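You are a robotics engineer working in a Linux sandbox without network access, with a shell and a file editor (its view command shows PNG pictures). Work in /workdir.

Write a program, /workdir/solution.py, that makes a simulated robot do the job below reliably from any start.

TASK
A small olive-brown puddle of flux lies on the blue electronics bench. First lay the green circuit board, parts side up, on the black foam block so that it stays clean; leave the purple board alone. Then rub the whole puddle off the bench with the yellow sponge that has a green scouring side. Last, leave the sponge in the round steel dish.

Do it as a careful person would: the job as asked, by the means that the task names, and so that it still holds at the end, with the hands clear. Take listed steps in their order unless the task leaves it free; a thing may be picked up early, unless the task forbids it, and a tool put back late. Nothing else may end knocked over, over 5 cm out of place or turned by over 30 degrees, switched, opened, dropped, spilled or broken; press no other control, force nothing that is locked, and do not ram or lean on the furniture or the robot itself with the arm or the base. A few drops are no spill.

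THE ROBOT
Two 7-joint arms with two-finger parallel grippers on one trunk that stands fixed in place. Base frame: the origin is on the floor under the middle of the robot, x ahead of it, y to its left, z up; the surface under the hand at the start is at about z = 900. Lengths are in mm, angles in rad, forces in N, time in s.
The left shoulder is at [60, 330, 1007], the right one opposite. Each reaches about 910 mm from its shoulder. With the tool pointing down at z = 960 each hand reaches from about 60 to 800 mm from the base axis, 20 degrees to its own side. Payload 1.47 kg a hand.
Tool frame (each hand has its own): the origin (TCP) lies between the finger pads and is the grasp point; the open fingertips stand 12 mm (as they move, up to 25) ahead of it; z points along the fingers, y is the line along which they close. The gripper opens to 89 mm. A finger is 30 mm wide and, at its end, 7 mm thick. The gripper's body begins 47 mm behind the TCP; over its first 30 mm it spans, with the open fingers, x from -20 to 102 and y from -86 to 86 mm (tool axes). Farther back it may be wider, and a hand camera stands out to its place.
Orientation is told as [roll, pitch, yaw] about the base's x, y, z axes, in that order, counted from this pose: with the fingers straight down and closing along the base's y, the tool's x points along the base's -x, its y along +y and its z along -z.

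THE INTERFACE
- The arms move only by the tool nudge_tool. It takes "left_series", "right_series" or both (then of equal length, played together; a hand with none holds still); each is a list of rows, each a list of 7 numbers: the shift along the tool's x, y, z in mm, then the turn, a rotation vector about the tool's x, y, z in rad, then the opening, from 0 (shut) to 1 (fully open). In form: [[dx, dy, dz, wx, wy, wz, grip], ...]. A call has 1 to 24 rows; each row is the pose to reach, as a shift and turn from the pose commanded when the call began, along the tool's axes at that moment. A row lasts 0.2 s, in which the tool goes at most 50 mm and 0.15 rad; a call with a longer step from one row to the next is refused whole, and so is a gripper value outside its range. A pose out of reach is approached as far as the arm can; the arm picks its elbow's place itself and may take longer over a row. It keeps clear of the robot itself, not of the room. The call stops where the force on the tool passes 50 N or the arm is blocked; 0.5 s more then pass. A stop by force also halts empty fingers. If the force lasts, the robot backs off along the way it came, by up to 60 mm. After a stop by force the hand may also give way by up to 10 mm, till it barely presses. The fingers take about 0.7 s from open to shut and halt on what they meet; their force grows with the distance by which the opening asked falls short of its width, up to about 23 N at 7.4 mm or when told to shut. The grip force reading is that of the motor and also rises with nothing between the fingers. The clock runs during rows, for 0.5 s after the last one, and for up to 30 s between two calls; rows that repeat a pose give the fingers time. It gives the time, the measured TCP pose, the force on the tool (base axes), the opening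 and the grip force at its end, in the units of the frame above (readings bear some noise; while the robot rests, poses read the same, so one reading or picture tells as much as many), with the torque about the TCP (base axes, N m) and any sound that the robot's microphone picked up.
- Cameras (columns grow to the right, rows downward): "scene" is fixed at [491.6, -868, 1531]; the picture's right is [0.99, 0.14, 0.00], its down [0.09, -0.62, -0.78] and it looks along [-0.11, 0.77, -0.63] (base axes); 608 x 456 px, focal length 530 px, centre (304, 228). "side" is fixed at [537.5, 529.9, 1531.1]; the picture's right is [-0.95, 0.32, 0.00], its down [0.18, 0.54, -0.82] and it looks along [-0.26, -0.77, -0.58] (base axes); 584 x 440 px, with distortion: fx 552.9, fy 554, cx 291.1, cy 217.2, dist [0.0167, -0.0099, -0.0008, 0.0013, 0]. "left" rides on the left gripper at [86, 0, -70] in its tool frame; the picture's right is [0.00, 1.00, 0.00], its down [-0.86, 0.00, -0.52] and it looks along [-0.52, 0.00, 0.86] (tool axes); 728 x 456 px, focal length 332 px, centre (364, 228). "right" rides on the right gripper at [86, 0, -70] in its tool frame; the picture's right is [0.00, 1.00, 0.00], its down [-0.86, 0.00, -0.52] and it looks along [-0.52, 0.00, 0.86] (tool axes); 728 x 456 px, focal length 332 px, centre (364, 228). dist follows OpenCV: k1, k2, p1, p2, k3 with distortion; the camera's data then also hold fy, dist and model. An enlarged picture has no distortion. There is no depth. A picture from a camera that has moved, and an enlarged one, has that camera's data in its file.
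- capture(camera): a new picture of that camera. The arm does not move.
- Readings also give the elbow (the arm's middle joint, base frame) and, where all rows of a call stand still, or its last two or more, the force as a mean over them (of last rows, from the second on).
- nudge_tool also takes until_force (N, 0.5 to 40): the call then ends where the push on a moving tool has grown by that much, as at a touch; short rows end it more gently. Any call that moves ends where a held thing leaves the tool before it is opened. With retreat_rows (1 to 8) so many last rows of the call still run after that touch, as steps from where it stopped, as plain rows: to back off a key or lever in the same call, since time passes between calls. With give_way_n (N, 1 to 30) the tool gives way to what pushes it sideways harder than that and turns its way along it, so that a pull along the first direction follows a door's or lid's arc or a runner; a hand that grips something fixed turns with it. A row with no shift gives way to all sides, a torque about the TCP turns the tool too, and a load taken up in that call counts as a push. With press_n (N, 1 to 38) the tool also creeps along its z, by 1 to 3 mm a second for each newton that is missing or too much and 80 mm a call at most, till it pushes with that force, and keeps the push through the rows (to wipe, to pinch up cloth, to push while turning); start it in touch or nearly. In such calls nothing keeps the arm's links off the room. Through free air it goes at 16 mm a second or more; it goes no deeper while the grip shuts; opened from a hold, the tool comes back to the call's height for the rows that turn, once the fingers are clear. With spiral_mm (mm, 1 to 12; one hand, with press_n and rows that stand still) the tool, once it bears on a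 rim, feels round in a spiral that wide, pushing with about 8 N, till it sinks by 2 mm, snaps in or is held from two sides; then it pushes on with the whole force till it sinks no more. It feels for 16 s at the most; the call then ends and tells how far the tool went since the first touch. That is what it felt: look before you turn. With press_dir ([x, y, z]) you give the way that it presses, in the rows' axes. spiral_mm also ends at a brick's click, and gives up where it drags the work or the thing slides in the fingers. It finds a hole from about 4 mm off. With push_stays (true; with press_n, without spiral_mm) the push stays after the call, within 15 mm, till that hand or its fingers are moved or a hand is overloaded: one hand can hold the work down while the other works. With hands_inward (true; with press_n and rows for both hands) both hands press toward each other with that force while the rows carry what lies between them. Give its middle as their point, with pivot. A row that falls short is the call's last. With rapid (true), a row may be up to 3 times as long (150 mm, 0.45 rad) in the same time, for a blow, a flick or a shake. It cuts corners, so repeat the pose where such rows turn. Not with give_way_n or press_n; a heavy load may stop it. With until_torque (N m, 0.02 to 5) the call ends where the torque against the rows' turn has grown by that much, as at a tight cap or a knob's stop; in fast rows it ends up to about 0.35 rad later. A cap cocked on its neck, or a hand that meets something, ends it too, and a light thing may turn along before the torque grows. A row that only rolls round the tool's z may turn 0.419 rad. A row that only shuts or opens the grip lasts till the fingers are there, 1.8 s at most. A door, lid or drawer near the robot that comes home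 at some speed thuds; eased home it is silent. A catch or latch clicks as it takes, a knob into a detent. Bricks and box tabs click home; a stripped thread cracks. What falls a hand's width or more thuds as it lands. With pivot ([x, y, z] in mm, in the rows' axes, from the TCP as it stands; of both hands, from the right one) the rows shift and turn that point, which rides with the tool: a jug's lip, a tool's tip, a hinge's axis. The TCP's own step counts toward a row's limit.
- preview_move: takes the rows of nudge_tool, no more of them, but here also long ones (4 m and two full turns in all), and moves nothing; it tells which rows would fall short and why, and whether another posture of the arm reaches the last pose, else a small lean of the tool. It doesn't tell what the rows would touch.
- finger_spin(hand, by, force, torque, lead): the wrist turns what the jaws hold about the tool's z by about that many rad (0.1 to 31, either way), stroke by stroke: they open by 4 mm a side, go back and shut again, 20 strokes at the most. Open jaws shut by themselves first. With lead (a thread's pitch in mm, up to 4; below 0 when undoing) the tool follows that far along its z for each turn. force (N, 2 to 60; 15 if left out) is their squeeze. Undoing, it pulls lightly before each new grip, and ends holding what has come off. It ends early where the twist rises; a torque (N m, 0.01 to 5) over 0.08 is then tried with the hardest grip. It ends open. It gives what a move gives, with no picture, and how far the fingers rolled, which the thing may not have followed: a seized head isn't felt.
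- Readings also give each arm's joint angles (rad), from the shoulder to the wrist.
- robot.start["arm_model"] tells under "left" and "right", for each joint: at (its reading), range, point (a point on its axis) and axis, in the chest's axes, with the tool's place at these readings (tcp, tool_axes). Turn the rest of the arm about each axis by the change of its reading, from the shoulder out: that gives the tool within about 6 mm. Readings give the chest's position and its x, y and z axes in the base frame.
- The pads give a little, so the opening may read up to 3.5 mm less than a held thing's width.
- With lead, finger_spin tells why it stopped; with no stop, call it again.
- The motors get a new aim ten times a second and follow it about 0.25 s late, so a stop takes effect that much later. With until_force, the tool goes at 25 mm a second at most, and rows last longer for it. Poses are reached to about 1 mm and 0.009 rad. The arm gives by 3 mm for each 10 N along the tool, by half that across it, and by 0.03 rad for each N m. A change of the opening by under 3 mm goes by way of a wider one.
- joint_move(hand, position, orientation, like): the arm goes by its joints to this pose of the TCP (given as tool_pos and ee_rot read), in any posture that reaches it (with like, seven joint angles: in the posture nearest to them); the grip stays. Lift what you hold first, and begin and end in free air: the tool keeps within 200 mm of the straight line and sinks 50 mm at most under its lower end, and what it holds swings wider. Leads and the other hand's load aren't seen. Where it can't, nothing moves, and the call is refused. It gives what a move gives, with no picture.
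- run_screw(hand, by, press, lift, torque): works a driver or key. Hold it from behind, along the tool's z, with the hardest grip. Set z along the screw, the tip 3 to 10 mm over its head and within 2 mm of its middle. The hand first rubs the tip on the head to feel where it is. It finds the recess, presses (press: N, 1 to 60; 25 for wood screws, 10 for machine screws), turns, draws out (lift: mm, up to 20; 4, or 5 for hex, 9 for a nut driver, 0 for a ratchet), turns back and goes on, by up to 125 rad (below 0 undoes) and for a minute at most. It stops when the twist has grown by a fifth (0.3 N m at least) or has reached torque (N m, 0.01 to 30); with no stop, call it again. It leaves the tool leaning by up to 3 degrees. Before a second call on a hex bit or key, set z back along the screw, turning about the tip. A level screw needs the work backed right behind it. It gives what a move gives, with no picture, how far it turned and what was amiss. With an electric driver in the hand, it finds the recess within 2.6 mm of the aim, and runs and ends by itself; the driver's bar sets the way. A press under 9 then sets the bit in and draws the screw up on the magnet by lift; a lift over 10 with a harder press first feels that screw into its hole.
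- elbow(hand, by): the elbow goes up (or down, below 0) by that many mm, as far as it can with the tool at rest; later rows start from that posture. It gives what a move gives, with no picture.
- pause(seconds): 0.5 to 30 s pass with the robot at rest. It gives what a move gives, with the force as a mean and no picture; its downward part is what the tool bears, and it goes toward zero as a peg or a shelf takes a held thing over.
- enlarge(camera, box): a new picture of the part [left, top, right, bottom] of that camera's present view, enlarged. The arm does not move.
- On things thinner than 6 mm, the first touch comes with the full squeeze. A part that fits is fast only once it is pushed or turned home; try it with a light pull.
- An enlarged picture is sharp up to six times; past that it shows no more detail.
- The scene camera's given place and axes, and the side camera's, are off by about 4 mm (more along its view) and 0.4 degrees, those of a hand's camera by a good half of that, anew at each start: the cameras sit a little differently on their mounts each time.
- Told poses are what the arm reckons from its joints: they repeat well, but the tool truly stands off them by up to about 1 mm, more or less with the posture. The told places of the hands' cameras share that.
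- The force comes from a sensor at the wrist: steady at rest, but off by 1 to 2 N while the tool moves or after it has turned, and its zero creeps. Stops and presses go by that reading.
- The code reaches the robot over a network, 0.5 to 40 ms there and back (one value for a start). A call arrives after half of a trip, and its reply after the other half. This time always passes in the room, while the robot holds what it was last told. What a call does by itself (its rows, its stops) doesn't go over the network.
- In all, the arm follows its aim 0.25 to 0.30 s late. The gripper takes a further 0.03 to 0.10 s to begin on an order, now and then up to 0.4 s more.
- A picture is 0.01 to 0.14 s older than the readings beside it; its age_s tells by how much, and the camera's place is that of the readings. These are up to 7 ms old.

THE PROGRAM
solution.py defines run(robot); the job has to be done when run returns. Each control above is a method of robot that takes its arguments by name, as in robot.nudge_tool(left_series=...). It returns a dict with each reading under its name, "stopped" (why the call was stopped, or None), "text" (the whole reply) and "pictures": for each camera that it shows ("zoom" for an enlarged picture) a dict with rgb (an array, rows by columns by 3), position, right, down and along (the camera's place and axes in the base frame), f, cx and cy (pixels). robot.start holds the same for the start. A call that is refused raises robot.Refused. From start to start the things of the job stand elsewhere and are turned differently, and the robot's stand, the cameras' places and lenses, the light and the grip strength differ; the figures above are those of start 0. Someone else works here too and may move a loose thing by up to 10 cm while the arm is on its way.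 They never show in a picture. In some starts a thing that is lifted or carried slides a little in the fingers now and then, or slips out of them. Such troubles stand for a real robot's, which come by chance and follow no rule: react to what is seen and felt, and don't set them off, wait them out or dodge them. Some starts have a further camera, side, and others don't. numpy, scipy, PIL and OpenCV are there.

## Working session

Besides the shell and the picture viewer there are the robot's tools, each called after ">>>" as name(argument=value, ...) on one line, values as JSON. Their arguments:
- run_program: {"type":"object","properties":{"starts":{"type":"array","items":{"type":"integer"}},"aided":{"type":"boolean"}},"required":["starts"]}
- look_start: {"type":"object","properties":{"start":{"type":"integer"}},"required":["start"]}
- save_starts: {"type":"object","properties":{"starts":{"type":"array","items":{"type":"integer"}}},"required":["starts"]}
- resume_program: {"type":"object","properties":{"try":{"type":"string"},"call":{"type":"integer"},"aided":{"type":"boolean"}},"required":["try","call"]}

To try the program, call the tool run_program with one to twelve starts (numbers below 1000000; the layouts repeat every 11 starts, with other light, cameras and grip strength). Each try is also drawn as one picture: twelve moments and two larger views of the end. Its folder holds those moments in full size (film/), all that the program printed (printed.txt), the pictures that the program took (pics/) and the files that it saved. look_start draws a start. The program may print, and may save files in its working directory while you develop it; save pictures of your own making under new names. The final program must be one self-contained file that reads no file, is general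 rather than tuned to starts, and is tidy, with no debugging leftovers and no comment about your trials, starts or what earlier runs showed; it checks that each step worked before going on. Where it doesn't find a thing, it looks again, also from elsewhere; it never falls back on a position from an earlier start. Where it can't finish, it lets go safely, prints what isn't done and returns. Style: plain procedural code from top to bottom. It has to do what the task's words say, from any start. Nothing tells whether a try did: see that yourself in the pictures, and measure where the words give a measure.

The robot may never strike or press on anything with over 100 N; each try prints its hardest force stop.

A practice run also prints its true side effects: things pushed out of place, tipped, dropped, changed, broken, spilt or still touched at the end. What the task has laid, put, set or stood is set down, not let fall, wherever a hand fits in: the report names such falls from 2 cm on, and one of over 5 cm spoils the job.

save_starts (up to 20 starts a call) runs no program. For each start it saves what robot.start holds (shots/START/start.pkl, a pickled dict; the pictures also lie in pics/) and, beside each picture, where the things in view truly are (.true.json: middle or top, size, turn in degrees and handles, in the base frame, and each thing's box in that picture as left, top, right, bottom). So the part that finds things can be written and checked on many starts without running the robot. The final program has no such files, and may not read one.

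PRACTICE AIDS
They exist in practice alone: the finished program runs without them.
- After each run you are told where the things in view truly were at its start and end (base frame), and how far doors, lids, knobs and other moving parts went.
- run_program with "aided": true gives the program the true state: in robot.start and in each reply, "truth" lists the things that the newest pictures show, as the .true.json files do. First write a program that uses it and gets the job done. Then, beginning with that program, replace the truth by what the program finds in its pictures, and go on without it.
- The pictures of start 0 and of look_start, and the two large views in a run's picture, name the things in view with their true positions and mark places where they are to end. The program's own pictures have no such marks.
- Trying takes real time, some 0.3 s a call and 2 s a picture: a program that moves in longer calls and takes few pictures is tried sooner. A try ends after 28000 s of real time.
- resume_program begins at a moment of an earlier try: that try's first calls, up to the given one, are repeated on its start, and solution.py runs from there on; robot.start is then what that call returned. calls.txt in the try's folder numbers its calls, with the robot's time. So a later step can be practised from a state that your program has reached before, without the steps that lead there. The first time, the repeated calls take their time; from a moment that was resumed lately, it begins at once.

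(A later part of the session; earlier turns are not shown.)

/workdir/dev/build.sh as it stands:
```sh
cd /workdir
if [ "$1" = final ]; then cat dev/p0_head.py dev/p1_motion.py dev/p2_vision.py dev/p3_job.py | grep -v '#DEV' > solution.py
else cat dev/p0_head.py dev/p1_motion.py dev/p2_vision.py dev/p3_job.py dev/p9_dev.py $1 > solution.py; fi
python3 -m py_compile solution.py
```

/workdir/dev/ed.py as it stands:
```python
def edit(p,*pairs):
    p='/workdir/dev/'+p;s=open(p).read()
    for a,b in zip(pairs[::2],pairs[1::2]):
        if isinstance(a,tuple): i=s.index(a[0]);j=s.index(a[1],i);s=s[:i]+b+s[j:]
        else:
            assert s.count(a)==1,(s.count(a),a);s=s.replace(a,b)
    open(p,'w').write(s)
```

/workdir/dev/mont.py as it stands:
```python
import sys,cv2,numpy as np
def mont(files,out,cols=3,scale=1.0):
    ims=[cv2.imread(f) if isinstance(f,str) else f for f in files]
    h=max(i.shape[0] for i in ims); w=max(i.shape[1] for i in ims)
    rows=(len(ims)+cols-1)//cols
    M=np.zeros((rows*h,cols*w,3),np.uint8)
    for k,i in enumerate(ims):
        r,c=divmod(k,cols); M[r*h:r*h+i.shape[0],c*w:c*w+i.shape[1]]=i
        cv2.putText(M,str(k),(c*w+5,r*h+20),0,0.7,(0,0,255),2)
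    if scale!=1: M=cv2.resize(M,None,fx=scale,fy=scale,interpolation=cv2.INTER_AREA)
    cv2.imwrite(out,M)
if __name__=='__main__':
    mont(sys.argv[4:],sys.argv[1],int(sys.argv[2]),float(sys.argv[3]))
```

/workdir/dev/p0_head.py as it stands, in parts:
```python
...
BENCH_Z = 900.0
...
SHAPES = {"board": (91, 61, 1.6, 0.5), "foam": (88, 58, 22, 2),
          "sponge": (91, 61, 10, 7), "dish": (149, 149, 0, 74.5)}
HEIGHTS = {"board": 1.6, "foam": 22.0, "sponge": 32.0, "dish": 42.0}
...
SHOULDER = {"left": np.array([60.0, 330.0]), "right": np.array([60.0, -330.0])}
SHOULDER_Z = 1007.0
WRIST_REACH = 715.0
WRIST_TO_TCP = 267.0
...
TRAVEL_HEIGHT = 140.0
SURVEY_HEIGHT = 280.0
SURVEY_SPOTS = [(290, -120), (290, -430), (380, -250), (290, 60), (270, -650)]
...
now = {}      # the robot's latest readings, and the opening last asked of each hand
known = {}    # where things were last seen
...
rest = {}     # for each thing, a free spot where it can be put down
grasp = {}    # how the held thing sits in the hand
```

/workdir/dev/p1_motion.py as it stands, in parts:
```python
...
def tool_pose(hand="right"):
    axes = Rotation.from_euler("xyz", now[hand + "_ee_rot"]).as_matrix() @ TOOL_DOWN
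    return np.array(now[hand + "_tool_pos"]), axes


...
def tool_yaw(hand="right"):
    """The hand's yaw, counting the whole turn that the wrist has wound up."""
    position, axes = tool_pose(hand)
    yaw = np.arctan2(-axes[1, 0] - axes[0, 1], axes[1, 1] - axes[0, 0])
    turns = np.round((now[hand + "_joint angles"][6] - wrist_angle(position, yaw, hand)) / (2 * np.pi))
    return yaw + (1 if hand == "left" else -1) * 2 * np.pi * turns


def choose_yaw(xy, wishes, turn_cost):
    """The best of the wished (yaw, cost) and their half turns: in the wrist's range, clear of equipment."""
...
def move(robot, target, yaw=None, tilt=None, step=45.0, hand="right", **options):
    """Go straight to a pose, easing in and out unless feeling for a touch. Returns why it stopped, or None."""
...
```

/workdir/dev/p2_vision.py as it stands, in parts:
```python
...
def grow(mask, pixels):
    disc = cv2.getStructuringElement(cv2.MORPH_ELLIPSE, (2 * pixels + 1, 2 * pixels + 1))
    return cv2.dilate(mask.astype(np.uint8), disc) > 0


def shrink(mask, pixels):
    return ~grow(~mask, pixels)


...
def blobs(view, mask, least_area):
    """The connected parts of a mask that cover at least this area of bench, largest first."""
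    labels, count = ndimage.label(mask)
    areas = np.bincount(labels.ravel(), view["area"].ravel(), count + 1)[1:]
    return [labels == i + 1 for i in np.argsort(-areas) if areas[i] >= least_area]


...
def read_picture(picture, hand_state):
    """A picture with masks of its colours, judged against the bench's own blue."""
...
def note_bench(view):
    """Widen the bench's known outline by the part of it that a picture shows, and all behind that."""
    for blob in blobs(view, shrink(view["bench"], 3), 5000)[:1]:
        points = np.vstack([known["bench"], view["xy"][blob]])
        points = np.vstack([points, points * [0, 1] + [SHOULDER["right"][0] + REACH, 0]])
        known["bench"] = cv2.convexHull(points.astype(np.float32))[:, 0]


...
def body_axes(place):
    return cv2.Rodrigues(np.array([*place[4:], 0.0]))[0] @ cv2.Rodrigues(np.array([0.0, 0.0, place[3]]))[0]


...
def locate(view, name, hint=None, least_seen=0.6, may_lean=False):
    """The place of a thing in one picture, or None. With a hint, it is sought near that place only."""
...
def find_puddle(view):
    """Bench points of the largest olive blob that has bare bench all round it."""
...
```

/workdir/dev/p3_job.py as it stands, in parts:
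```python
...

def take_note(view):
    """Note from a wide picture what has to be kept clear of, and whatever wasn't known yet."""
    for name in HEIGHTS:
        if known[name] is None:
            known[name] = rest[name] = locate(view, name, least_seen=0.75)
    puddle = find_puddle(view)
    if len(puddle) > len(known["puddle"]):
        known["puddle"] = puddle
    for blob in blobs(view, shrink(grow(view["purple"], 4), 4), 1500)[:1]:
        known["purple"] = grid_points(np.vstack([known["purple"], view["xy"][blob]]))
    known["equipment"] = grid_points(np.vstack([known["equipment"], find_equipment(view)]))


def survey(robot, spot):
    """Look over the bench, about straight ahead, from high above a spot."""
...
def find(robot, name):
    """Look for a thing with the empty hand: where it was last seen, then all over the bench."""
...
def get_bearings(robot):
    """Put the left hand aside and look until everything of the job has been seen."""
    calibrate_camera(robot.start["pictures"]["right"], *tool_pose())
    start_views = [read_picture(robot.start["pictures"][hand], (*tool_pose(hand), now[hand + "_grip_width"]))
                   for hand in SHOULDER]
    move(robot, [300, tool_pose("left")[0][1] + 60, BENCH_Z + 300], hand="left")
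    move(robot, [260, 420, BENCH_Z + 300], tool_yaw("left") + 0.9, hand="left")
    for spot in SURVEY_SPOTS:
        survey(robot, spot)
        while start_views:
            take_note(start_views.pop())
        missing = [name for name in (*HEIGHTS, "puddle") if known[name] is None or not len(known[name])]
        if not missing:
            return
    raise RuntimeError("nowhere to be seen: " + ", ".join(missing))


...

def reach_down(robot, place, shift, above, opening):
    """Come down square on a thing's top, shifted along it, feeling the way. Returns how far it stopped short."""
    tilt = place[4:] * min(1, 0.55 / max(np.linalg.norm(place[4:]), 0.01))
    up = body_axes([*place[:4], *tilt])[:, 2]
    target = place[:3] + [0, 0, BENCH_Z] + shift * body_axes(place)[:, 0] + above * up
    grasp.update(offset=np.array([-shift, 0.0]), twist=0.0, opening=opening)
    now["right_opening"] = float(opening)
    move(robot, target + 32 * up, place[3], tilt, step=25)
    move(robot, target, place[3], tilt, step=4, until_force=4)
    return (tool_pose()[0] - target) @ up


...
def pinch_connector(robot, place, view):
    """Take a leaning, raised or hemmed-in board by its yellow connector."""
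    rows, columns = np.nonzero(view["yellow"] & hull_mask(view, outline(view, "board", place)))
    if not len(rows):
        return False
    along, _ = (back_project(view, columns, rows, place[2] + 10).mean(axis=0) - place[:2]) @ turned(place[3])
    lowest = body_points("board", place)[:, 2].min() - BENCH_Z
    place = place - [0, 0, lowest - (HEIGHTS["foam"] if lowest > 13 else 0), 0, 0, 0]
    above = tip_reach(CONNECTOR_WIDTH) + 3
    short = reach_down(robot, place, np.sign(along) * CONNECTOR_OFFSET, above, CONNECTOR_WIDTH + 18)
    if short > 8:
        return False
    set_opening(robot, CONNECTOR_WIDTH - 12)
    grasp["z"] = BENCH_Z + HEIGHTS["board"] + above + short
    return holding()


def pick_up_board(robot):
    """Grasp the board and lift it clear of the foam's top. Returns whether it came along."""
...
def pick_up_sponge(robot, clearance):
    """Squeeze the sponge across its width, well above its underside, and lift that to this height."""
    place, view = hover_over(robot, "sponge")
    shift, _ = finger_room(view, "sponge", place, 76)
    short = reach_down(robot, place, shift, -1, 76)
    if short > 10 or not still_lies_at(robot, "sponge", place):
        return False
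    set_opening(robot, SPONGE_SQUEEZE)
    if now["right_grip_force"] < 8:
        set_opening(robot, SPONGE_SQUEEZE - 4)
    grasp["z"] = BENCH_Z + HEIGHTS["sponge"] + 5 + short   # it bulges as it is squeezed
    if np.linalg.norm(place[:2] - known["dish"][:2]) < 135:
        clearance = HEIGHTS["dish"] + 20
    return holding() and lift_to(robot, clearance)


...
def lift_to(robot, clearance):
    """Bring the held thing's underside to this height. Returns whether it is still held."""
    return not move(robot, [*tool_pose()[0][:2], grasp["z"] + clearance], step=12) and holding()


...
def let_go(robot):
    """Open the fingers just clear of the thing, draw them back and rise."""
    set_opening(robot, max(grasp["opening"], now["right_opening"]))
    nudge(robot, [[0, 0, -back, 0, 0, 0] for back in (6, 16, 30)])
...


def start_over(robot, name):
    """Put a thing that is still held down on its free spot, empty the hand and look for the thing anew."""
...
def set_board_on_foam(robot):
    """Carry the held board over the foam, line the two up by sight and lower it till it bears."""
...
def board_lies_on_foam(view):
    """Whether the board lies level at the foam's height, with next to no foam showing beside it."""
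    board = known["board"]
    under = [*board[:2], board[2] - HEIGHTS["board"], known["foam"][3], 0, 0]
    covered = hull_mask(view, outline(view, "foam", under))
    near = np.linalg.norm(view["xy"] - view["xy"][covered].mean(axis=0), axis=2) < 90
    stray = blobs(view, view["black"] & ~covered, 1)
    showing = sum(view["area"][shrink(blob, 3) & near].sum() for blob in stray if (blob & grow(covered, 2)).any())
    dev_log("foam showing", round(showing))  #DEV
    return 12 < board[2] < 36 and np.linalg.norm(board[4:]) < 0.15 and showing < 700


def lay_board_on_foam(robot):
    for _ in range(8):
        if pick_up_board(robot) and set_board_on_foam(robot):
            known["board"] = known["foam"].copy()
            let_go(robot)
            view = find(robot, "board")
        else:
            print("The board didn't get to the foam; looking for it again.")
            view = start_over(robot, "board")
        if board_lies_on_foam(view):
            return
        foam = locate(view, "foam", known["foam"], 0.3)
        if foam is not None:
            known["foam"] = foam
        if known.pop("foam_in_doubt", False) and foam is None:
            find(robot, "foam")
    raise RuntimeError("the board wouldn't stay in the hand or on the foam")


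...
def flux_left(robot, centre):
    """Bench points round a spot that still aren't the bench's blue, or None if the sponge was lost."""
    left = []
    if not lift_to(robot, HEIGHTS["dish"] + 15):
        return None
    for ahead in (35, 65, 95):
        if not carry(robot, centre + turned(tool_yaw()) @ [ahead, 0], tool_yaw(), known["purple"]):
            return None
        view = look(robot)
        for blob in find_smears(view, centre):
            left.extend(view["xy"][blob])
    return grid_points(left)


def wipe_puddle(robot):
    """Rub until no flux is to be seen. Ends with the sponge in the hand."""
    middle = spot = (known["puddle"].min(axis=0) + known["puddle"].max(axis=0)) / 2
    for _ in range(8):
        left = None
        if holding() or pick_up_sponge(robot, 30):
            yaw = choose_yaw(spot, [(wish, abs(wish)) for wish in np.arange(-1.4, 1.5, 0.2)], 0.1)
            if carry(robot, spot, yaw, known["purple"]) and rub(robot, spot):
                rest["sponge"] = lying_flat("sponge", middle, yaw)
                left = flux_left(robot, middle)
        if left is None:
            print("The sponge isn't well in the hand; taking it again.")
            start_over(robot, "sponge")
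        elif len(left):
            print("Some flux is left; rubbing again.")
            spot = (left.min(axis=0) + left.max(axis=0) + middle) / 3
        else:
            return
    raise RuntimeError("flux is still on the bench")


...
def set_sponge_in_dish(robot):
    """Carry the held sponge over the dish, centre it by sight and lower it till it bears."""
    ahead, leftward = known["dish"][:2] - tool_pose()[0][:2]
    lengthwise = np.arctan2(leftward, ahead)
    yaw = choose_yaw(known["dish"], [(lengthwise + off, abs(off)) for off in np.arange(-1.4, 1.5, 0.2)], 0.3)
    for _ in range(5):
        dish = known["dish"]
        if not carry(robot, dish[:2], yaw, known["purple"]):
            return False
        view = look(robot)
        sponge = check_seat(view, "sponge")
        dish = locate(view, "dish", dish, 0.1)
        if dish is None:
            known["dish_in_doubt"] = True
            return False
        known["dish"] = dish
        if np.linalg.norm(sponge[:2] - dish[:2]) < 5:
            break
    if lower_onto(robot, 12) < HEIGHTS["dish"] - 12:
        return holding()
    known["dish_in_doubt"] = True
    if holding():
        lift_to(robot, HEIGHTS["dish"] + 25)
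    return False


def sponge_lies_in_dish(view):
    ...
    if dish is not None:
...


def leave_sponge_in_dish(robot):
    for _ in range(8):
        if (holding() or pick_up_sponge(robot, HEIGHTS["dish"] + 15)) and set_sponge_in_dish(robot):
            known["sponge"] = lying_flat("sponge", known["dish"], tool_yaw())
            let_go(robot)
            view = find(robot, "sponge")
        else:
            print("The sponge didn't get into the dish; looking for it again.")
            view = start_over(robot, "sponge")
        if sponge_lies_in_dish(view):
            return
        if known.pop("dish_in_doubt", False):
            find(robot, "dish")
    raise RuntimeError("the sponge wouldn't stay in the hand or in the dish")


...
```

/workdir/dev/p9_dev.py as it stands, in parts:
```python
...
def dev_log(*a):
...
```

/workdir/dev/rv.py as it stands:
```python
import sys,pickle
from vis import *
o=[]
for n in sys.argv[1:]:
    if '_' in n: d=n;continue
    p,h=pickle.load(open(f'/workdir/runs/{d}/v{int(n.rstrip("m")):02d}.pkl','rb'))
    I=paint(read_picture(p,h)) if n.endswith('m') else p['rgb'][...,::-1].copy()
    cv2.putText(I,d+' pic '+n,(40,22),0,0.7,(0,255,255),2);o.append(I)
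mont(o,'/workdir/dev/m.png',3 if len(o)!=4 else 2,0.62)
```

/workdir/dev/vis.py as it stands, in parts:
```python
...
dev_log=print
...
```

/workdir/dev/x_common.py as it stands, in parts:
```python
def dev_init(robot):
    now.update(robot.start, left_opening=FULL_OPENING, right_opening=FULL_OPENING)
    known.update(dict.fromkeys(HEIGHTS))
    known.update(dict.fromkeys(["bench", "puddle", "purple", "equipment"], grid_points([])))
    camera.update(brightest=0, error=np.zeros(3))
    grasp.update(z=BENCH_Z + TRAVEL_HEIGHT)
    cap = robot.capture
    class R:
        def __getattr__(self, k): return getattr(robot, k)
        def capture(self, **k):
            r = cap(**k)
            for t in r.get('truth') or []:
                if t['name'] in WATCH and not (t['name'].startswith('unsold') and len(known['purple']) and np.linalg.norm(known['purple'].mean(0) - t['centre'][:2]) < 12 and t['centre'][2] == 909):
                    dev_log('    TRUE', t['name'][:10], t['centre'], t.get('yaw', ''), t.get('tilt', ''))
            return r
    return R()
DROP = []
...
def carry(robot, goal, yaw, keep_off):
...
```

View /workdir/dev/m.png

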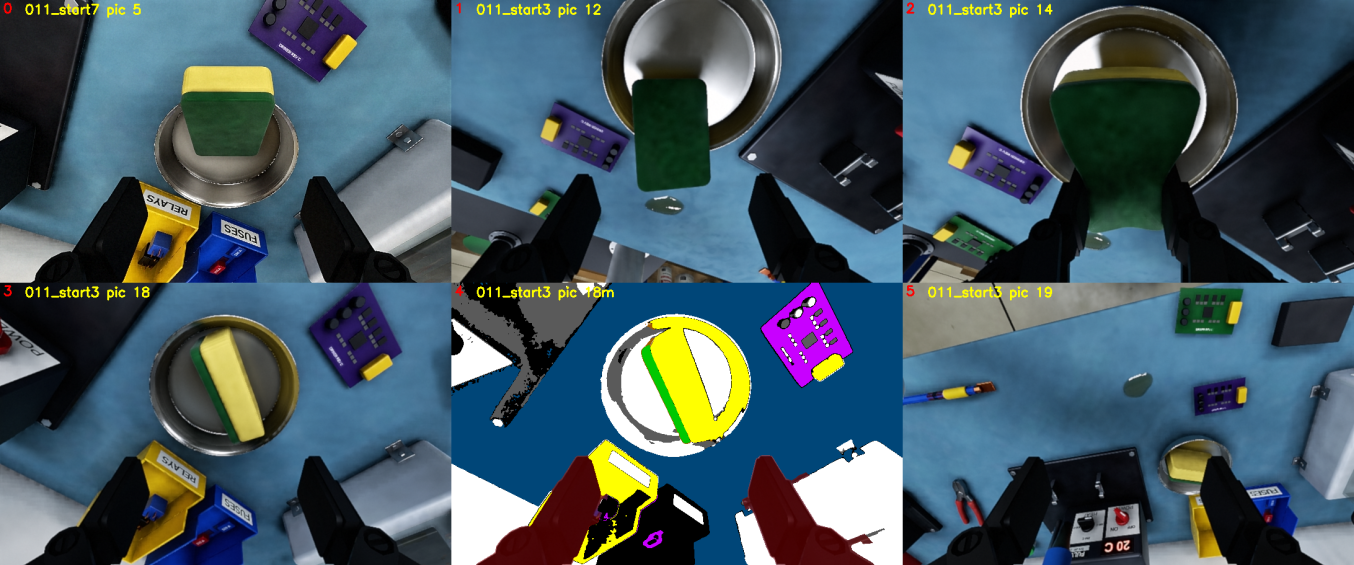

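```bash
cd /workdir/dev; python3 - <<'E'
from ed import edit
edit('p3_job.py',
('def reach_down(','    now["right_opening"] = float(opening)'),
'''def reach_down(robot, place, shift, above, opening):
    """Come down square on a thing's top, shifted along it, feeling the way. Returns how far it stopped short."""
    for share in np.linspace(min(1, 0.55 / max(np.linalg.norm(place[4:]), 0.01)), 0, 6):
        tilt = share * place[4:]
        up = body_axes([*place[:4], *tilt])[:, 2]
        target = place[:3] + [0, 0, BENCH_Z] + shift * body_axes(place)[:, 0] + above * up
        if np.linalg.norm(target + (32 + WRIST_TO_TCP) * up - [*SHOULDER["right"], SHOULDER_Z]) < WRIST_REACH:
            break
    sag = 30 * np.linalg.norm(place[4:] - tilt)   # by how much an end hangs low after a grip that isn't square
    grasp.update(offset=np.array([-shift, 0.0]), twist=0.0, opening=opening, sag=sag)
''',
'''HEIGHTS["board"] + above + short''','''HEIGHTS["board"] + above + short + grasp["sag"]''',
'''+ 5 + short   #''','''+ 5 + short + grasp["sag"]   #''')
E
cd ..; cat dev/x_common.py > dev/x.py; cat >> dev/x.py <<'E'
WATCH = ('sponge',)
def run(robot):
    global WATCH
    robot = dev_init(robot)
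    get_bearings(robot)
    if abs(known['dish'][1] + 100) < 10:
      for sc in [(88, 0, 0), (102, 0, 0), (45, 0, 0)]:
        try:
            for _ in range(3):
                if pick_up_sponge(robot, 57): break
                start_over(robot, 'sponge')
            m = known['puddle'].mean(0)
            carry(robot, m, choose_yaw(m, [(w, abs(w)) for w in np.arange(-1.4, 1.5, 0.2)], 0.1), known['purple'])
            DROP.append(sc)
            leave_sponge_in_dish(robot); print('ok', sc); dev_log('OK')
        except RuntimeError as e:
            print('FAILED', sc, e); return
    else:
      WATCH = ('unsoldered circuit board', 'antistatic foam block')
      for sc in [(72, 0, 0), (50, 0, 0), (28, 0, 0), (10, 0, 0)] if known['dish'][1] < -180 else [(62, 1.2, 0), (20, 0, 42), (100, 0, 70)]:
        try:
            for _ in range(3):
                if pick_up_board(robot): break
                start_over(robot, 'board')
            carry(robot, known['foam'][:2] - [10, 120], tool_yaw(), known['purple'])
            DROP.append(sc)
            if set_board_on_foam(robot): print('still held'); let_go(robot); known['board'] = known['foam'].copy(); continue
            view = start_over(robot, 'board')
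            if not board_lies_on_foam(view):
                foam = locate(view, "foam", known["foam"], 0.3)
                if foam is not None: known["foam"] = foam
                lay_board_on_foam(robot)
            print('ok', sc); dev_log('OK')
        except RuntimeError as e:
            print('FAILED', sc, e); return
E
bash dev/build.sh dev/x.py
```

```text
(no output)
```

>>> run_program(starts=[7,6,3], aided=true)

```text
start 7: the program ran to its end; ended at 169 s after 116 calls; force stops 0; side effects: none; picture: runs/012_start7/film.png
truly, at the start (base frame, mm): unsoldered circuit board middle [350.0, -112.0, 909.0], turned -152.0 degrees; antistatic foam block middle [380.0, 30.0, 911.0]; sponge middle [502.0, -415.0, 916.0]; parts dish top [620.0, -100.0, 914.0], turned 90.0 degrees; reflow plate start key middle [465.0, 115.0, 955.0], slid to -0.0 (shut 0.0, open 4.0); unsoldered circuit board middle [480.0, -100.0, 909.0], turned 90.0 degrees; reflow plate lid middle [569.0, 200.0, 1020.0], turned to -0.0 degrees (shut 0.0, open 95.0); steel parts dish middle [620.0, -100.0, 921.0], turned 90.0 degrees; blue battery link shrink sleeve middle [372.0, -560.0, 909.0], slid to -0.0 (shut 0.0, open 40.0); strip fuse middle [795.0, 32.0, 908.0], turned 179.0 degrees
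truly, at the end (base frame, mm): unsoldered circuit board middle [350.0, -112.0, 909.0], turned -152.0 degrees; antistatic foam block middle [380.0, 30.0, 911.0]; sponge middle [620.0, -101.0, 930.0]; parts dish top [620.0, -100.0, 914.0], turned 90.0 degrees; steel parts dish middle [620.0, -100.0, 921.0], turned 90.0 degrees; unsoldered circuit board middle [480.0, -100.0, 909.0], turned 90.0 degrees; bin of relays middle [820.0, -120.0, 937.0], turned -90.0 degrees; hot air stand power switch middle [693.0, -330.0, 970.0], turned to 0.0 degrees (shut 0.0, open 90.0); relay middle [839.0, -92.0, 916.0], turned -179.0 degrees; strip fuse middle [795.0, 32.0, 908.0], turned 179.0 degrees; bin of fuses middle [820.0, 0.0, 937.0], turned -90.0 degrees; reflow plate start key middle [465.0, 115.0, 955.0], slid to -0.0 (shut 0.0, open 4.0); relay middle [877.0, -94.0, 916.0], turned 176.0 degrees; reflow plate lid middle [569.0, 200.0, 1020.0], turned to -0.0 degrees (shut 0.0, open 95.0); strip fuse middle [863.0, 31.0, 908.0], turned 178.0 degrees; hot air stand heat dial middle [693.0, -410.0, 975.0], turned to 0.0 degrees (shut 0.0, open 180.0)
truly, parts that move: reflow plate start key slides from 0 (shut) to 4 (open) mm: -0 at the start, -0 to -0 on the way, -0 at the end; reflow plate lid turns from 0 (shut) to 95 (open) degrees: -0 at the start, -0 to -0 on the way, -0 at the end; blue battery link shrink sleeve slides from 0 (shut) to 40 (open) mm: -0 at the start, -0 to -0 on the way, -0 at the end; hot air stand heat dial turns from 0 (shut) to 180 (open) degrees: 0 at the start, 0 to 0 on the way, 0 at the end; hot air stand power switch turns from 0 (shut) to 90 (open) degrees: 0 at the start, 0 to 0 on the way, 0 at the end; drivers drawer slides from 0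 (shut) to 396 (open) mm: 0 at the start, 0 to 0 on the way, 0 at the end
dropped 88 0 0
The sponge didn't get into the dish; looking for it again.
ok (88, 0, 0)
dropped 102 0 0
The sponge didn't get into the dish; looking for it again.
ok (102, 0, 0)
dropped 45 0 0
The sponge didn't get into the dish; looking for it again.
ok (45, 0, 0)

start 6: the program ran to its end; ended at 180 s after 125 calls; force stops 0; side effects: unsoldered circuit board was let fall 3 cm into its place; picture: runs/012_start6/film.png
truly, at the start (base frame, mm): unsoldered circuit board middle [339.0, -263.0, 909.0], turned -89.0 degrees; antistatic foam block middle [380.0, -20.0, 911.0]; sponge middle [364.0, -443.0, 916.0]; parts dish top [624.0, -217.0, 914.0], turned -113.0 degrees; reflow plate start key middle [465.0, 65.0, 955.0], slid to -0.0 (shut 0.0, open 4.0); unsoldered circuit board middle [480.0, -150.0, 909.0], turned 90.0 degrees; reflow plate lid middle [569.0, 150.0, 1020.0], turned to -0.0 degrees (shut 0.0, open 95.0); blue battery link shrink sleeve middle [372.0, -610.0, 909.0], slid to -0.0 (shut 0.0, open 40.0); steel parts dish middle [624.0, -217.0, 921.0], turned -113.0 degrees; crimped battery link middle [370.0, -650.0, 908.0], turned 87.0 degrees
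truly, at the end (base frame, mm): unsoldered circuit board middle [379.0, -34.0, 929.0], turned -97.0 degrees; antistatic foam block middle [379.0, -21.0, 911.0]; sponge middle [364.0, -443.0, 916.0]; parts dish top [624.0, -217.0, 914.0], turned -113.0 degrees; reflow plate start key middle [465.0, 65.0, 955.0], slid to -0.0 (shut 0.0, open 4.0); unsoldered circuit board middle [480.0, -150.0, 909.0], turned 90.0 degrees; reflow plate lid middle [569.0, 150.0, 1020.0], turned to -0.0 degrees (shut 0.0, open 95.0); steel parts dish middle [624.0, -217.0, 921.0], turned -113.0 degrees; calculator middle [510.0, 420.0, 910.0], turned -100.0 degrees; strip fuse middle [795.0, -17.0, 908.0], turned 179.0 degrees
truly, parts that move: reflow plate start key slides from 0 (shut) to 4 (open) mm: -0 at the start, -0 to -0 on the way, -0 at the end; reflow plate lid turns from 0 (shut) to 95 (open) degrees: -0 at the start, -0 to -0 on the way, -0 at the end; blue battery link shrink sleeve slides from 0 (shut) to 40 (open) mm: -0 at the start, -0 to -0 on the way, -0 at the end; hot air stand power switch turns from 0 (shut) to 90 (open) degrees: 0 at the start, 0 to 0 on the way, 0 at the end; hot air stand heat dial turns from 0 (shut) to 180 (open) degrees: 0 at the start, 0 to 0 on the way, 0 at the end
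dropped 72 0 0
ok (72, 0, 0)
dropped 50 0 0
ok (50, 0, 0)
dropped 28 0 0
ok (28, 0, 0)
dropped 10 0 0
ok (10, 0, 0)

start 3: the program ran to its end; ended at 192 s after 130 calls; force stops 0; side effects: none; picture: runs/012_start3/film.png
truly, at the start (base frame, mm): unsoldered circuit board middle [335.0, -119.0, 909.0], turned 77.0 degrees; antistatic foam block middle [380.0, 30.0, 911.0]; sponge middle [462.0, -392.0, 916.0]; parts dish top [614.0, -160.0, 914.0], turned -83.0 degrees; reflow plate start key middle [465.0, 115.0, 955.0], slid to -0.0 (shut 0.0, open 4.0); unsoldered circuit board middle [480.0, -100.0, 909.0], turned 90.0 degrees; blue battery link shrink sleeve middle [372.0, -560.0, 909.0], slid to -0.0 (shut 0.0, open 40.0); reflow plate lid middle [569.0, 200.0, 1020.0], turned to -0.0 degrees (shut 0.0, open 95.0); crimped battery link middle [370.0, -600.0, 908.0], turned 87.0 degrees; hot air stand heat dial middle [693.0, -410.0, 975.0], turned to 0.0 degrees (shut 0.0, open 180.0); steel parts dish middle [614.0, -160.0, 921.0], turned -83.0 degrees; hot air stand power switch middle [693.0, -330.0, 970.0], turned to 0.0 degrees (shut 0.0, open 90.0)
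truly, at the end (base frame, mm): unsoldered circuit board middle [380.0, 26.0, 931.0], turned 81.0 degrees; antistatic foam block middle [380.0, 27.0, 911.0]; sponge middle [462.0, -392.0, 916.0]; parts dish top [614.0, -160.0, 914.0], turned -83.0 degrees; reflow plate start key middle [465.0, 115.0, 955.0], slid to -0.0 (shut 0.0, open 4.0); unsoldered circuit board middle [480.0, -100.0, 909.0], turned 90.0 degrees; reflow plate lid middle [569.0, 200.0, 1020.0], turned to -0.0 degrees (shut 0.0, open 95.0); steel parts dish middle [614.0, -160.0, 921.0], turned -83.0 degrees; calculator middle [510.0, 470.0, 910.0], turned -100.0 degrees; label printer print key middle [560.0, 680.0, 1035.0], slid to -0.0 (shut 0.0, open 4.0); strip fuse middle [795.0, 32.0, 908.0], turned 179.0 degrees
truly, parts that move: reflow plate start key slides from 0 (shut) to 4 (open) mm: -0 at the start, -0 to -0 on the way, -0 at the end; blue battery link shrink sleeve slides from 0 (shut) to 40 (open) mm: -0 at the start, -0 to -0 on the way, -0 at the end; reflow plate lid turns from 0 (shut) to 95 (open) degrees: -0 at the start, -0 to -0 on the way, -0 at the end; hot air stand heat dial turns from 0 (shut) to 180 (open) degrees: 0 at the start, 0 to 0 on the way, 0 at the end; hot air stand power switch turns from 0 (shut) to 90 (open) degrees: 0 at the start, 0 to 0 on the way, 0 at the end; label printer print key slides from 0 (shut) to 4 (open) mm: -0 at the start, -0 to -0 on the way, -0 at the end
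dropped 62 1.2 0
ok (62, 1.2, 0)
dropped 20 0 42
The board didn't get to the foam; looking for it again.
ok (20, 0, 42)
dropped 100 0 70
ok (100, 0, 70)
```

```bash
cd /workdir; for s in 6 3; do grep -E 'DROPPED|TRUE|locate board|showing|OK' runs/012_start$s/log.txt | sed -n '/DROPPED/,$p' | sed -E 's/\[\(.*//; s/\.0([],])/\1/g; s/ +/ /g; s/unsoldered/b/; s/antistatic/f/; s/locate board/L/' | awk '/TRUE f/{if($0==f)next;f=$0} /TRUE b/{if($0==b)next;b=$0} {printf "%s%s",$0,($0=="OK"?"\n\n":";")}'; done; grep -A22 'DROPPED 20' runs/012_start3/log.txt | head -0;  sed -n '/DROPPED 20/,/OK/p' runs/012_start3/log.txt | grep -E '^#|room' | sed -n 7,20p | cut -c1-100
```

```text
DROPPED 72 0 0; TRUE b [376, -92, 920] -100.0 15; TRUE f [380, -20, 911] ; L [377, -91, 13, -1.73, 0.25, 0.01] ;foam showing 2282; L [376, -92, 12, -1.73, 0.23, -0.01] ; TRUE b [380, -20, 953] -95.0 0; TRUE f [379, -20, 911] ; L [381, -20, 44, 4.63, 0.07, 0.16] ; TRUE b [380, -21, 931] -96.0 0; L [381, -21, 17, 1.5, 0, 0] ;foam showing 0;OK

 L [380, -22, 22, 1.47, 0, 0] ;DROPPED 50 0 0; TRUE b [376, -75, 923] -97.0 19; L [375, -74, 16, -1.68, 0.33, -0.04] ;foam showing 2282; L [375, -74, 15, -1.69, 0.32, -0.06] ; TRUE b [379, -20, 954] -97.0 1; L [379, -20, 42, -1.72, 0, 0] ; TRUE b [378, -20, 931] -96.0 0; L [380, -20, 18, 1.49, 0, 0] ;foam showing 0;OK

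 L [378, -20, 22, 1.46, 0, 0] ;DROPPED 28 0 0; TRUE b [377, -53, 927] -96.0 5; L [377, -54, 15, -1.67, 0, 0] ;foam showing 1543; L [376, -55, 15, -1.64, 0, 0] ; TRUE b [380, -18, 954] -98.0 6; L [382, -18, 47, -1.69, 0.13, 0.16] ; TRUE b [380, -17, 931] -97.0 0; L [380, -18, 17, 4.61, 0, 0] ;foam showing 0;OK

 L [379, -17, 22, 4.58, 0, 0] ;DROPPED 10 0 0; TRUE b [379, -34, 929] -97.0 4; TRUE f [379, -21, 911] ; L [379, -34, 19, -1.69, 0, 0] ;foam showing 433;OK

DROPPED 62 1.2 0; TRUE b [373, -32, 920] 153.0 19; TRUE f [380, 29, 911] ; L [374, -35, 5, -0.5, 0.31, -0.05] ;foam showing 2339; L [374, -31, 13, -0.48, 0.32, -0.07] ; TRUE b [380, 29, 955] 82.0 1; TRUE f [381, 30, 911] ; L None ; TRUE b [381, 31, 930] 83.0 0; L [381, 31, 20, 1.45, 0, 0] ;foam showing 0;OK

 L [381, 31, 23, 1.45, 0, 0] ;DROPPED 20 0 42; TRUE b [424, 11, 920] 84.0 26; TRUE f [381, 29, 911] ; L [422, 10, 9, -1.66, 0.05, 0.41] ;foam showing 3753; L [421, 12, 12, -1.65, 0.08, 0.39] ; TRUE b [433, 19, 920] 89.0 25; L [430, 20, 9, -4.72, 0.04, 0.4] ;foam showing 4218; L [431, 19, 12, -4.73, 0.01, 0.4] ; TRUE b [383, 26, 952] 84.0 3; L [384, 26, 43, -4.8, 0, 0] ; TRUE b [384, 27, 930] 86.0 2; TRUE f [380, 27, 911] ; L [384, 25, 25, 1.5, 0, 0] ;foam showing 0;OK

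 L [384, 26, 24, 1.52, 0, 0] ;DROPPED 100 0 70; TRUE b [445, -74, 916] 77.0 16; L [451, -74, 2, 1.44, 0.11, -0.18] ;foam showing 0; L [447, -72, 6, 1.34, -0.02, -0.22] ; TRUE b [379, 26, 953] 80.0 2; L [379, 26, 47, -4.85, 0, 0] ; TRUE b [380, 26, 931] 81.0 0; L [380, 25, 24, 1.42, 0, 0] ;foam showing 0;OK

#65 r 102.0 [381, 30] 1059.2 -1.69 F [0, 0, 0] w 88.8 0 q -0.6 
#67 r 103.9 [330, 30] 1059.1 -1.69 F [0, 0, 0] w 88.8 0 q -0.6 
#68 r 105.1 [330, 30] 1059.1 -2.67 F [0, 0, 0] w 88.8 0 q 0.4 
#69 r 106.2 [330, 30] 1059.2 -3.65 F [0, 0, 0] w 88.8 0 q 1.4 
#70 r 107.4 [329, 30] 1058.9 -4.64 F [0, 0, 0] w 88.8 0 q 2.4 
#71 r 109.0 [423, 11] 1040.7 -4.79 F [0, 0, 0] w 88.8 0 q 2.4 
#72 r 110.7 [422, 10] 976.2 -4.8 F [0, 0, 0] w 88.8 0 q 2.4 
room [281.0, 284.0, 273.0, 252.0, 273.0]
#74 r 113.0 [447, 44] 971.3 -4.8 F [0, 0, 0] w 46.0 0 q 2.4 
#75 r 115.4 [435, 47] 941.2 -4.8 F [0, 0, 0] w 46.0 0 q 2.3 4 
#76 r 117.0 [435, 47] 941.5 -4.79 F [0, 0, 0] w 28.3 27 q 2.3 
#77 r 118.7 [435, 47] 976.6 -4.79 F [0, 0, 0] w 16.0 0 q 2.5 
#78 r 120.3 [435, 48] 976.7 -4.79 F [0, 0, 0] w 46.0 0 q 2.5 
#79 r 121.4 [435, 47] 1006.7 -4.79 F [0, 0, 0] w 46.0 0 q 2.5 
```

```bash
cd /workdir/dev; python3 - <<'E'
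from ed import edit
edit('p3_job.py',
('def take_note(','    for blob in blobs(view, shrink(grow(view["purple"]'),
'''def take_note(view):
    """Note from a wide picture where the things of the job lie, and what has to be kept clear of."""
    for name in SHAPES:
        place = locate(view, name, least_seen=0.75)
        if place is not None:
            known[name] = place
            rest.setdefault(name, place)
    puddle = find_puddle(view)
    if len(puddle) > 0.8 * len(known["puddle"]):
        known["puddle"] = puddle
''',
('    start_views = [','    move(robot, [300,'),
'''    for hand in SHOULDER:
        view = read_picture(robot.start["pictures"][hand], (*tool_pose(hand), now[hand + "_grip_width"]))
        note_bench(view)
        take_note(view)
''',
'''        while start_views:
            take_note(start_views.pop())
''','',
'(*HEIGHTS, "puddle")','(*SHAPES, "puddle")',
'dict.fromkeys(HEIGHTS)','dict.fromkeys(SHAPES)',
'return 12 < board[2] < 36','return 10 < board[2] < 38',
'''            view = find(robot, "board")
        else:
            print("The board didn't get to the foam; looking for it again.")
            view = start_over(robot, "board")
        if board_lies_on_foam(view):
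            return
''','''            view = find(robot, "board")
            if board_lies_on_foam(view):
                return
        else:
            view = start_over(robot, "board")
        print("The board hasn't been laid on the foam yet; taking it again.")
''',
'''            view = find(robot, "sponge")
        else:
            print("The sponge didn't get into the dish; looking for it again.")
            view = start_over(robot, "sponge")
        if sponge_lies_in_dish(view):
            return
''','''            if sponge_lies_in_dish(find(robot, "sponge")):
                return
        else:
            start_over(robot, "sponge")
        print("The sponge hasn't been set in the dish yet; taking it again.")
''',
'''        clearance = HEIGHTS["dish"] + 20''','''        clearance = OVER_RIM''',
'lift_to(robot, HEIGHTS["dish"] + 15)','lift_to(robot, OVER_RIM)',
'pick_up_sponge(robot, HEIGHTS["dish"] + 15)','pick_up_sponge(robot, OVER_RIM)',
'lift_to(robot, HEIGHTS["dish"] + 25)','lift_to(robot, OVER_RIM + 10)',
'''    middle = spot = (known''','''    survey(robot, known["puddle"].mean(axis=0) - [100, 0])
    middle = spot = (known''')
edit('p0_head.py','SURVEY_HEIGHT =','OVER_RIM = 62.0                              # height at which the sponge crosses the rim of the dish\nSURVEY_HEIGHT =')
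E
cd ..; cat dev/x_common.py > dev/x.py; cat >> dev/x.py <<'E'
WATCH = ('sponge',)
def run(robot):
    global WATCH
    robot = dev_init(robot)
    get_bearings(robot)
    if abs(known['dish'][1] + 100) < 10:
      for off in [(-70, -60), (-30, 20), (0, -100), (10, 70)]:
        try:
            for _ in range(3):
                if pick_up_sponge(robot, 62): break
                start_over(robot, 'sponge')
            m = known['puddle'].mean(0)
            carry(robot, m, choose_yaw(m, [(w, abs(w)) for w in np.arange(-1.4, 1.5, 0.2)], 0.1), known['purple'])
            known['dish'] = known['dish'] + [*off, 0, 0, 0, 0]; dev_log('DROPPED', off)
            leave_sponge_in_dish(robot); print('ok', off); dev_log('OK')
        except RuntimeError as e:
            print('FAILED', off, e); return
    else:
      WATCH = ('unsoldered circuit board', 'antistatic foam block')
      for off in [(-10, -95, 0, 0), (10, 90, 0, 0.3), (0, -35, 0, 0), (-30, 10, 0, -0.4)]:
        try:
            known['foam'] = known['foam'] + [*off, 0, 0]; dev_log('DROPPED', off)
            lay_board_on_foam(robot)
            print('ok', off); dev_log('OK')
            pick_up_board(robot); start_over(robot, 'board')
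        except RuntimeError as e:
            print('FAILED', off, e); return
E
bash dev/build.sh dev/x.py
```

```text
(no output)
```

>>> run_program(starts=[18,17], aided=true)

```text
start 18: the program ran to its end; ended at 153 s after 96 calls; force stops 0; side effects: none; picture: runs/013_start18/film.png
truly, at the start (base frame, mm): unsoldered circuit board middle [350.0, -112.0, 909.0], turned -152.0 degrees; antistatic foam block middle [380.0, 30.0, 911.0]; sponge middle [502.0, -415.0, 916.0]; parts dish top [620.0, -100.0, 914.0], turned 90.0 degrees; reflow plate start key middle [465.0, 115.0, 955.0], slid to -0.0 (shut 0.0, open 4.0); unsoldered circuit board middle [480.0, -100.0, 909.0], turned 90.0 degrees; reflow plate lid middle [569.0, 200.0, 1020.0], turned to -0.0 degrees (shut 0.0, open 95.0); blue battery link shrink sleeve middle [372.0, -560.0, 909.0], slid to -0.0 (shut 0.0, open 40.0); steel parts dish middle [620.0, -100.0, 921.0], turned 90.0 degrees; crimped battery link middle [370.0, -600.0, 908.0], turned 87.0 degrees; hot air stand heat dial middle [693.0, -410.0, 975.0], turned to 0.0 degrees (shut 0.0, open 180.0); hot air stand power switch middle [693.0, -330.0, 970.0], turned to 0.0 degrees (shut 0.0, open 90.0)
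truly, at the end (base frame, mm): unsoldered circuit board middle [350.0, -112.0, 909.0], turned -152.0 degrees; antistatic foam block middle [380.0, 30.0, 911.0]; sponge middle [622.0, -97.0, 930.0]; parts dish top [620.0, -100.0, 914.0], turned 90.0 degrees; steel parts dish middle [620.0, -100.0, 921.0], turned 90.0 degrees; unsoldered circuit board middle [480.0, -100.0, 909.0], turned 90.0 degrees; bin of relays middle [820.0, -120.0, 937.0], turned -90.0 degrees; hot air stand power switch middle [693.0, -330.0, 970.0], turned to 0.0 degrees (shut 0.0, open 90.0); relay middle [839.0, -91.0, 916.0], turned -179.0 degrees; strip fuse middle [795.0, 33.0, 908.0], turned 179.0 degrees; bin of fuses middle [820.0, 0.0, 937.0], turned -90.0 degrees; reflow plate start key middle [465.0, 115.0, 955.0], slid to -0.0 (shut 0.0, open 4.0); relay middle [877.0, -94.0, 916.0], turned 176.0 degrees; reflow plate lid middle [569.0, 200.0, 1020.0], turned to -0.0 degrees (shut 0.0, open 95.0); strip fuse middle [863.0, 32.0, 908.0], turned 178.0 degrees; hot air stand heat dial middle [693.0, -410.0, 975.0], turned to 0.0 degrees (shut 0.0, open 180.0)
truly, parts that move: reflow plate start key slides from 0 (shut) to 4 (open) mm: -0 at the start, -0 to -0 on the way, -0 at the end; reflow plate lid turns from 0 (shut) to 95 (open) degrees: -0 at the start, -0 to -0 on the way, -0 at the end; blue battery link shrink sleeve slides from 0 (shut) to 40 (open) mm: -0 at the start, -0 to -0 on the way, -0 at the end; hot air stand heat dial turns from 0 (shut) to 180 (open) degrees: 0 at the start, 0 to 0 on the way, 0 at the end; hot air stand power switch turns from 0 (shut) to 90 (open) degrees: 0 at the start, 0 to 0 on the way, 0 at the end; drivers drawer slides from 0 (shut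) to 396 (open) mm: 0 at the start, 0 to 0 on the way, 0 at the end
ok (-70, -60)
ok (-30, 20)
ok (0, -100)
ok (10, 70)

start 17: the program ran to its end; ended at 196 s after 138 calls; force stops 0; side effects: none; picture: runs/013_start17/film.png
truly, at the start (base frame, mm): unsoldered circuit board middle [339.0, -263.0, 909.0], turned -89.0 degrees; antistatic foam block middle [380.0, -20.0, 911.0]; sponge middle [364.0, -443.0, 916.0]; parts dish top [624.0, -217.0, 914.0], turned -113.0 degrees; blue battery link shrink sleeve middle [372.0, -610.0, 909.0], slid to -0.0 (shut 0.0, open 40.0); crimped battery link middle [370.0, -650.0, 908.0], turned 87.0 degrees; reflow plate start key middle [465.0, 65.0, 955.0], slid to -0.0 (shut 0.0, open 4.0); reflow plate lid middle [569.0, 150.0, 1020.0], turned to -0.0 degrees (shut 0.0, open 95.0); unsoldered circuit board middle [480.0, -150.0, 909.0], turned 90.0 degrees; hot air stand heat dial middle [693.0, -460.0, 975.0], turned to 0.0 degrees (shut 0.0, open 180.0); hot air stand power switch middle [693.0, -380.0, 970.0], turned to 0.0 degrees (shut 0.0, open 90.0); steel parts dish middle [624.0, -217.0, 921.0], turned -113.0 degrees; pliers middle [652.0, -773.0, 908.0], turned 160.0 degrees
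truly, at the end (base frame, mm): unsoldered circuit board middle [386.0, 67.0, 920.0], turned -79.0 degrees; antistatic foam block middle [373.0, -23.0, 911.0]; sponge middle [364.0, -443.0, 916.0]; parts dish top [624.0, -217.0, 914.0], turned -113.0 degrees; reflow plate start key middle [465.0, 65.0, 955.0], slid to -0.0 (shut 0.0, open 4.0); reflow plate lid middle [570.0, 150.0, 1021.0], turned to 0.4 degrees (shut 0.0, open 95.0); unsoldered circuit board middle [480.0, -150.0, 909.0], turned 90.0 degrees; calculator middle [510.0, 420.0, 910.0], turned -100.0 degrees; steel parts dish middle [624.0, -217.0, 921.0], turned -113.0 degrees; strip fuse middle [795.0, -18.0, 908.0], turned 179.0 degrees
truly, parts that move: blue battery link shrink sleeve slides from 0 (shut) to 40 (open) mm: -0 at the start, -0 to -0 on the way, -0 at the end; reflow plate start key slides from 0 (shut) to 4 (open) mm: -0 at the start, -0 to -0 on the way, -0 at the end; reflow plate lid turns from 0 (shut) to 95 (open) degrees: -0 at the start, -0 to 0.5 on the way, 0.4 at the end; hot air stand heat dial turns from 0 (shut) to 180 (open) degrees: 0 at the start, 0 to 0 on the way, 0 at the end; hot air stand power switch turns from 0 (shut) to 90 (open) degrees: 0 at the start, 0 to 0 on the way, 0 at the end
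The board hasn't been laid on the foam yet; taking it again.
ok (-10, -95, 0, 0)
The board hasn't been laid on the foam yet; taking it again.
The board hasn't been laid on the foam yet; taking it again.
The board hasn't been laid on the foam yet; taking it again.
The board hasn't been laid on the foam yet; taking it again.
The board hasn't been laid on the foam yet; taking it again.
The board hasn't been laid on the foam yet; taking it again.
The board hasn't been laid on the foam yet; taking it again.
The board hasn't been laid on the foam yet; taking it again.
FAILED (10, 90, 0, 0.3) the board wouldn't stay in the hand or on the foam
```

```bash
cd /workdir; cat > dev/sum.sh <<'E'
# compact log: sum.sh DIR FROM_PATTERN N
grep -vE '^camera|^room' /workdir/runs/$1/log.txt | sed -n "/$2/,\$p" | head -$3 | sed -E 's/\.0([],)])/\1/g; s/ +/ /g; s/unsoldered/b/; s/antistatic/f/; s/locate/L/; s/, /,/g; s/the force on the tool ch/STOP/; s/ F \[0,0,0\]//; s/^(#[0-9]+) r [0-9.]+/\1/' | awk '/TRUE f/{if($0==f)next;f=$0} /TRUE b/{if($0==b)next;b=$0} {printf "%s%s",($0~/^picture/?"\n":"; "),$0}'; echo
E
bash dev/sum.sh 013_start17 'DROPPED (-10' 190 | sed -E 's/; #[0-9]+[^;]*//g'; grep '^#' runs/013_start17/log.txt | awk -F'F \\[|\\] w' '{split($2,a,", "); if (a[1]^2+a[2]^2+a[3]^2>30) print}' | cut -c1-110; grep -c 'fell short' runs/013_start17/log.txt
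```

```text
; DROPPED (-10,-95,0,0);  TRUE b [339,-263,909] -89.0 0;  TRUE f [380,-20,911] 
picture 2;  L board [339,-263,2,1.58,0,0] [(0.98,1.01),(0.97,1.01)];  TRUE b [370,-114,952] -96.0 0
picture 3;  L board [368,-113,48,4.62,-0.04,-0.24] [(0.97,0.89),(0.95,0.9)];  L foam None [(-0.08,0)];  TRUE b [342,-266,909] -90.0 0
picture 4;  L board [341,-265,2,-1.56,0,0] [(0.95,1.02),(0.94,1.02)];  L foam None [(0,0)]
picture 5;  L foam [378,-21,22,1.5,0,0] [(0.91,0.41),(0.58,0.39)]
picture 6;  L board [342,-266,2,-1.57,0,0] [(0.98,1.01),(0.97,1.01)];  TRUE b [379,-21,952] -94.0 4
picture 7;  L board [379,-21,43,-1.62,0,0] [(0.96,0.92),(0.84,0.81)];  L foam None [(0,0)];  TRUE b [379,-22,931] -94.0 0
picture 8;  L board [379,-22,17,1.51,0,0] [(0.93,0.98),(0.92,0.99)]; foam showing 0; OK
picture 9;  L board [378,-21,23,1.49,0,0] [(0.98,1.01)];  TRUE b [339,-266,909] -89.0 0;  TRUE f [380,-19,911] 
picture 10;  L board [339,-265,2,-1.55,0,0] [(0.95,1.01)]; DROPPED (10,90,0,0.3)
picture 11;  L board [339,-266,2,-1.57,0,0] [(0.97,1.02),(0.97,1.01)];  TRUE b [388,69,953] -77.0 0
picture 12;  L board [388,70,48,-1.31,0,0] [(0.95,0.91),(0.45,0.97)];  L foam None [(0.81,0.01)];  TRUE b [386,67,920] -79.0 17;  TRUE f [373,-23,911] 
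picture 13;  L board [384,66,12,1.75,-0.14,0.27] [(0.98,1.01),(0.97,1.02)]; foam showing 0;  L foam [372,-15,22,1.4,0,0] [(0.92,0.8)]
picture 14;  L board [385,66,13,1.75,-0.13,0.28] [(0.98,1.01),(0,0.29)]
picture 15;  L board [384,67,12,-1.39,-0.15,0.26] [(0.98,1.01)];  L foam [373,-15,22,1.38,0,0] [(0.93,0.78),(0.92,0.78)]
picture 16;  L board [385,67,14,-1.39,-0.12,0.31] [(0.97,1.01),(0,0.32)]
picture 17;  L board [384,67,13,-1.39,-0.14,0.28] [(0.97,1.02)];  L foam [373,-15,22,1.38,0,0] [(0.92,0.78)]
picture 18;  L board [385,66,13,-1.39,-0.13,0.29] [(0.98,1.01),(0,0.3)]
picture 19;  L board [384,67,13,-1.39,-0.15,0.26] [(0.98,1.01),(0.97,1.01)];  L foam [373,-15,22,1.38,0,0] [(0.92,0.78)]
picture 20;  L board [384,66,13,-1.39,-0.14,0.28] [(0.97,1.01),(0,0.28)]
picture 21;  L board [384,67,13,-1.39,-0.15,0.28] [(0.98,1.01),(0.97,1.01)];  L foam [373,-15,22,1.37,0,0] [(0.92,0.77)]
picture 22;  L board [385,66,13,-1.39,-0.13,0.3] [(0.98,1.01),(0,0.29)]
#14 r 26.3 [340, -300] 931.0 -1.56 F [-2, -1, 7] w 27.9 27 q -1.6 
0
```

```bash
cd /workdir; bash dev/sum.sh 013_start17 'picture 12' 36; cd dev;  OMP_NUM_THREADS=1 python3 rv.py 013_start17 2 12 14;  python3 - <<'E'
import cv2,glob
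from mont import mont
import numpy as np
f=sorted(glob.glob('/workdir/runs/013_start17/film/*'));print([x.split('/')[-1] for x in f])
a=cv2.imread('/workdir/dev/m.png');mont([cv2.imread(x) for x in f[6:9]],'/workdir/dev/m2.png',3,0.705);b=cv2.imread('/workdir/dev/m2.png')
w=min(a.shape[1],b.shape[1]);cv2.imwrite('/workdir/dev/m.png',np.vstack([a[:,:w],b[:,:w]]))
E
grep room ../runs/013_start17/log.txt | head -3
```

```text
picture 12;  L board [388,70,48,-1.31,0,0] [(0.95,0.91),(0.45,0.97)];  L foam None [(0.81,0.01)]; #69 [396,33] 958.1 -1.34 F [0,1,0] w 27.9 27 q -0.9 3.5 ; #70 [396,33] 943.5 -1.34 F [1,1,2] w 27.9 27 q -0.9 3 STOP; #71 [396,34] 943.3 -1.34 F [1,0,2] w 45.9 0 q -0.9 ; #72 [396,33] 972.7 -1.34 w 45.9 0 q -0.9 ; #73 [396,33] 1060.5 -1.34 w 45.9 0 q -0.9 ; #74 [388,69] 1059.1 -1.34 w 88.8 0 q -0.8 ;  TRUE b [386,67,920] -79.0 17;  TRUE f [373,-23,911] 
picture 13;  L board [384,66,12,1.75,-0.14,0.27] [(0.98,1.01),(0.97,1.02)]; foam showing 0;  L foam [372,-15,22,1.4,0,0] [(0.92,0.8)]; #76 [384,65] 980.1 -1.39 w 88.8 0 q -0.8 
picture 14;  L board [385,66,13,1.75,-0.13,0.28] [(0.98,1.01),(0,0.29)]; #78 [408,38] 972.7 -1.39 w 45.6 0 q -0.8 ; #79 [406,38] 967.3 -1.39 w 45.6 0 q -0.8 4 STOP; #80 [406,38] 967.2 -1.39 w 45.6 0 q -0.8 ; #81 [415,41] 995.3 -1.39 w 45.6 0 q -0.8 ; #82 [414,42] 1060.9 -1.39 w 45.6 0 q -0.9 ; #83 [400,74] 1059.9 -1.39 w 88.8 0 q -0.8 
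picture 15;  L board [384,67,12,-1.39,-0.15,0.26] [(0.98,1.01)];  L foam [373,-15,22,1.38,0,0] [(0.93,0.78),(0.92,0.78)]; #85 [384,66] 980.8 -1.39 F [0,1,0] w 88.8 0 q -0.8 
picture 16;  L board [385,67,14,-1.39,-0.12,0.31] [(0.97,1.01),(0,0.32)]
['00_0s.png', '01_19s.png', '02_30s.png', '03_48s.png', '04_66s.png', '05_77s.png', '06_96s.png', '07_107s.png', '08_127s.png', '09_149s.png', '10_166s.png', '11_196s.png']
room [297.0, 301.0, 290.0, 304.0, 285.0]
room [201.0, 202.0, 199.0, 201.0, 197.0]
room [0.0, 0.0, 0.0, 0.0, 0.0]
```

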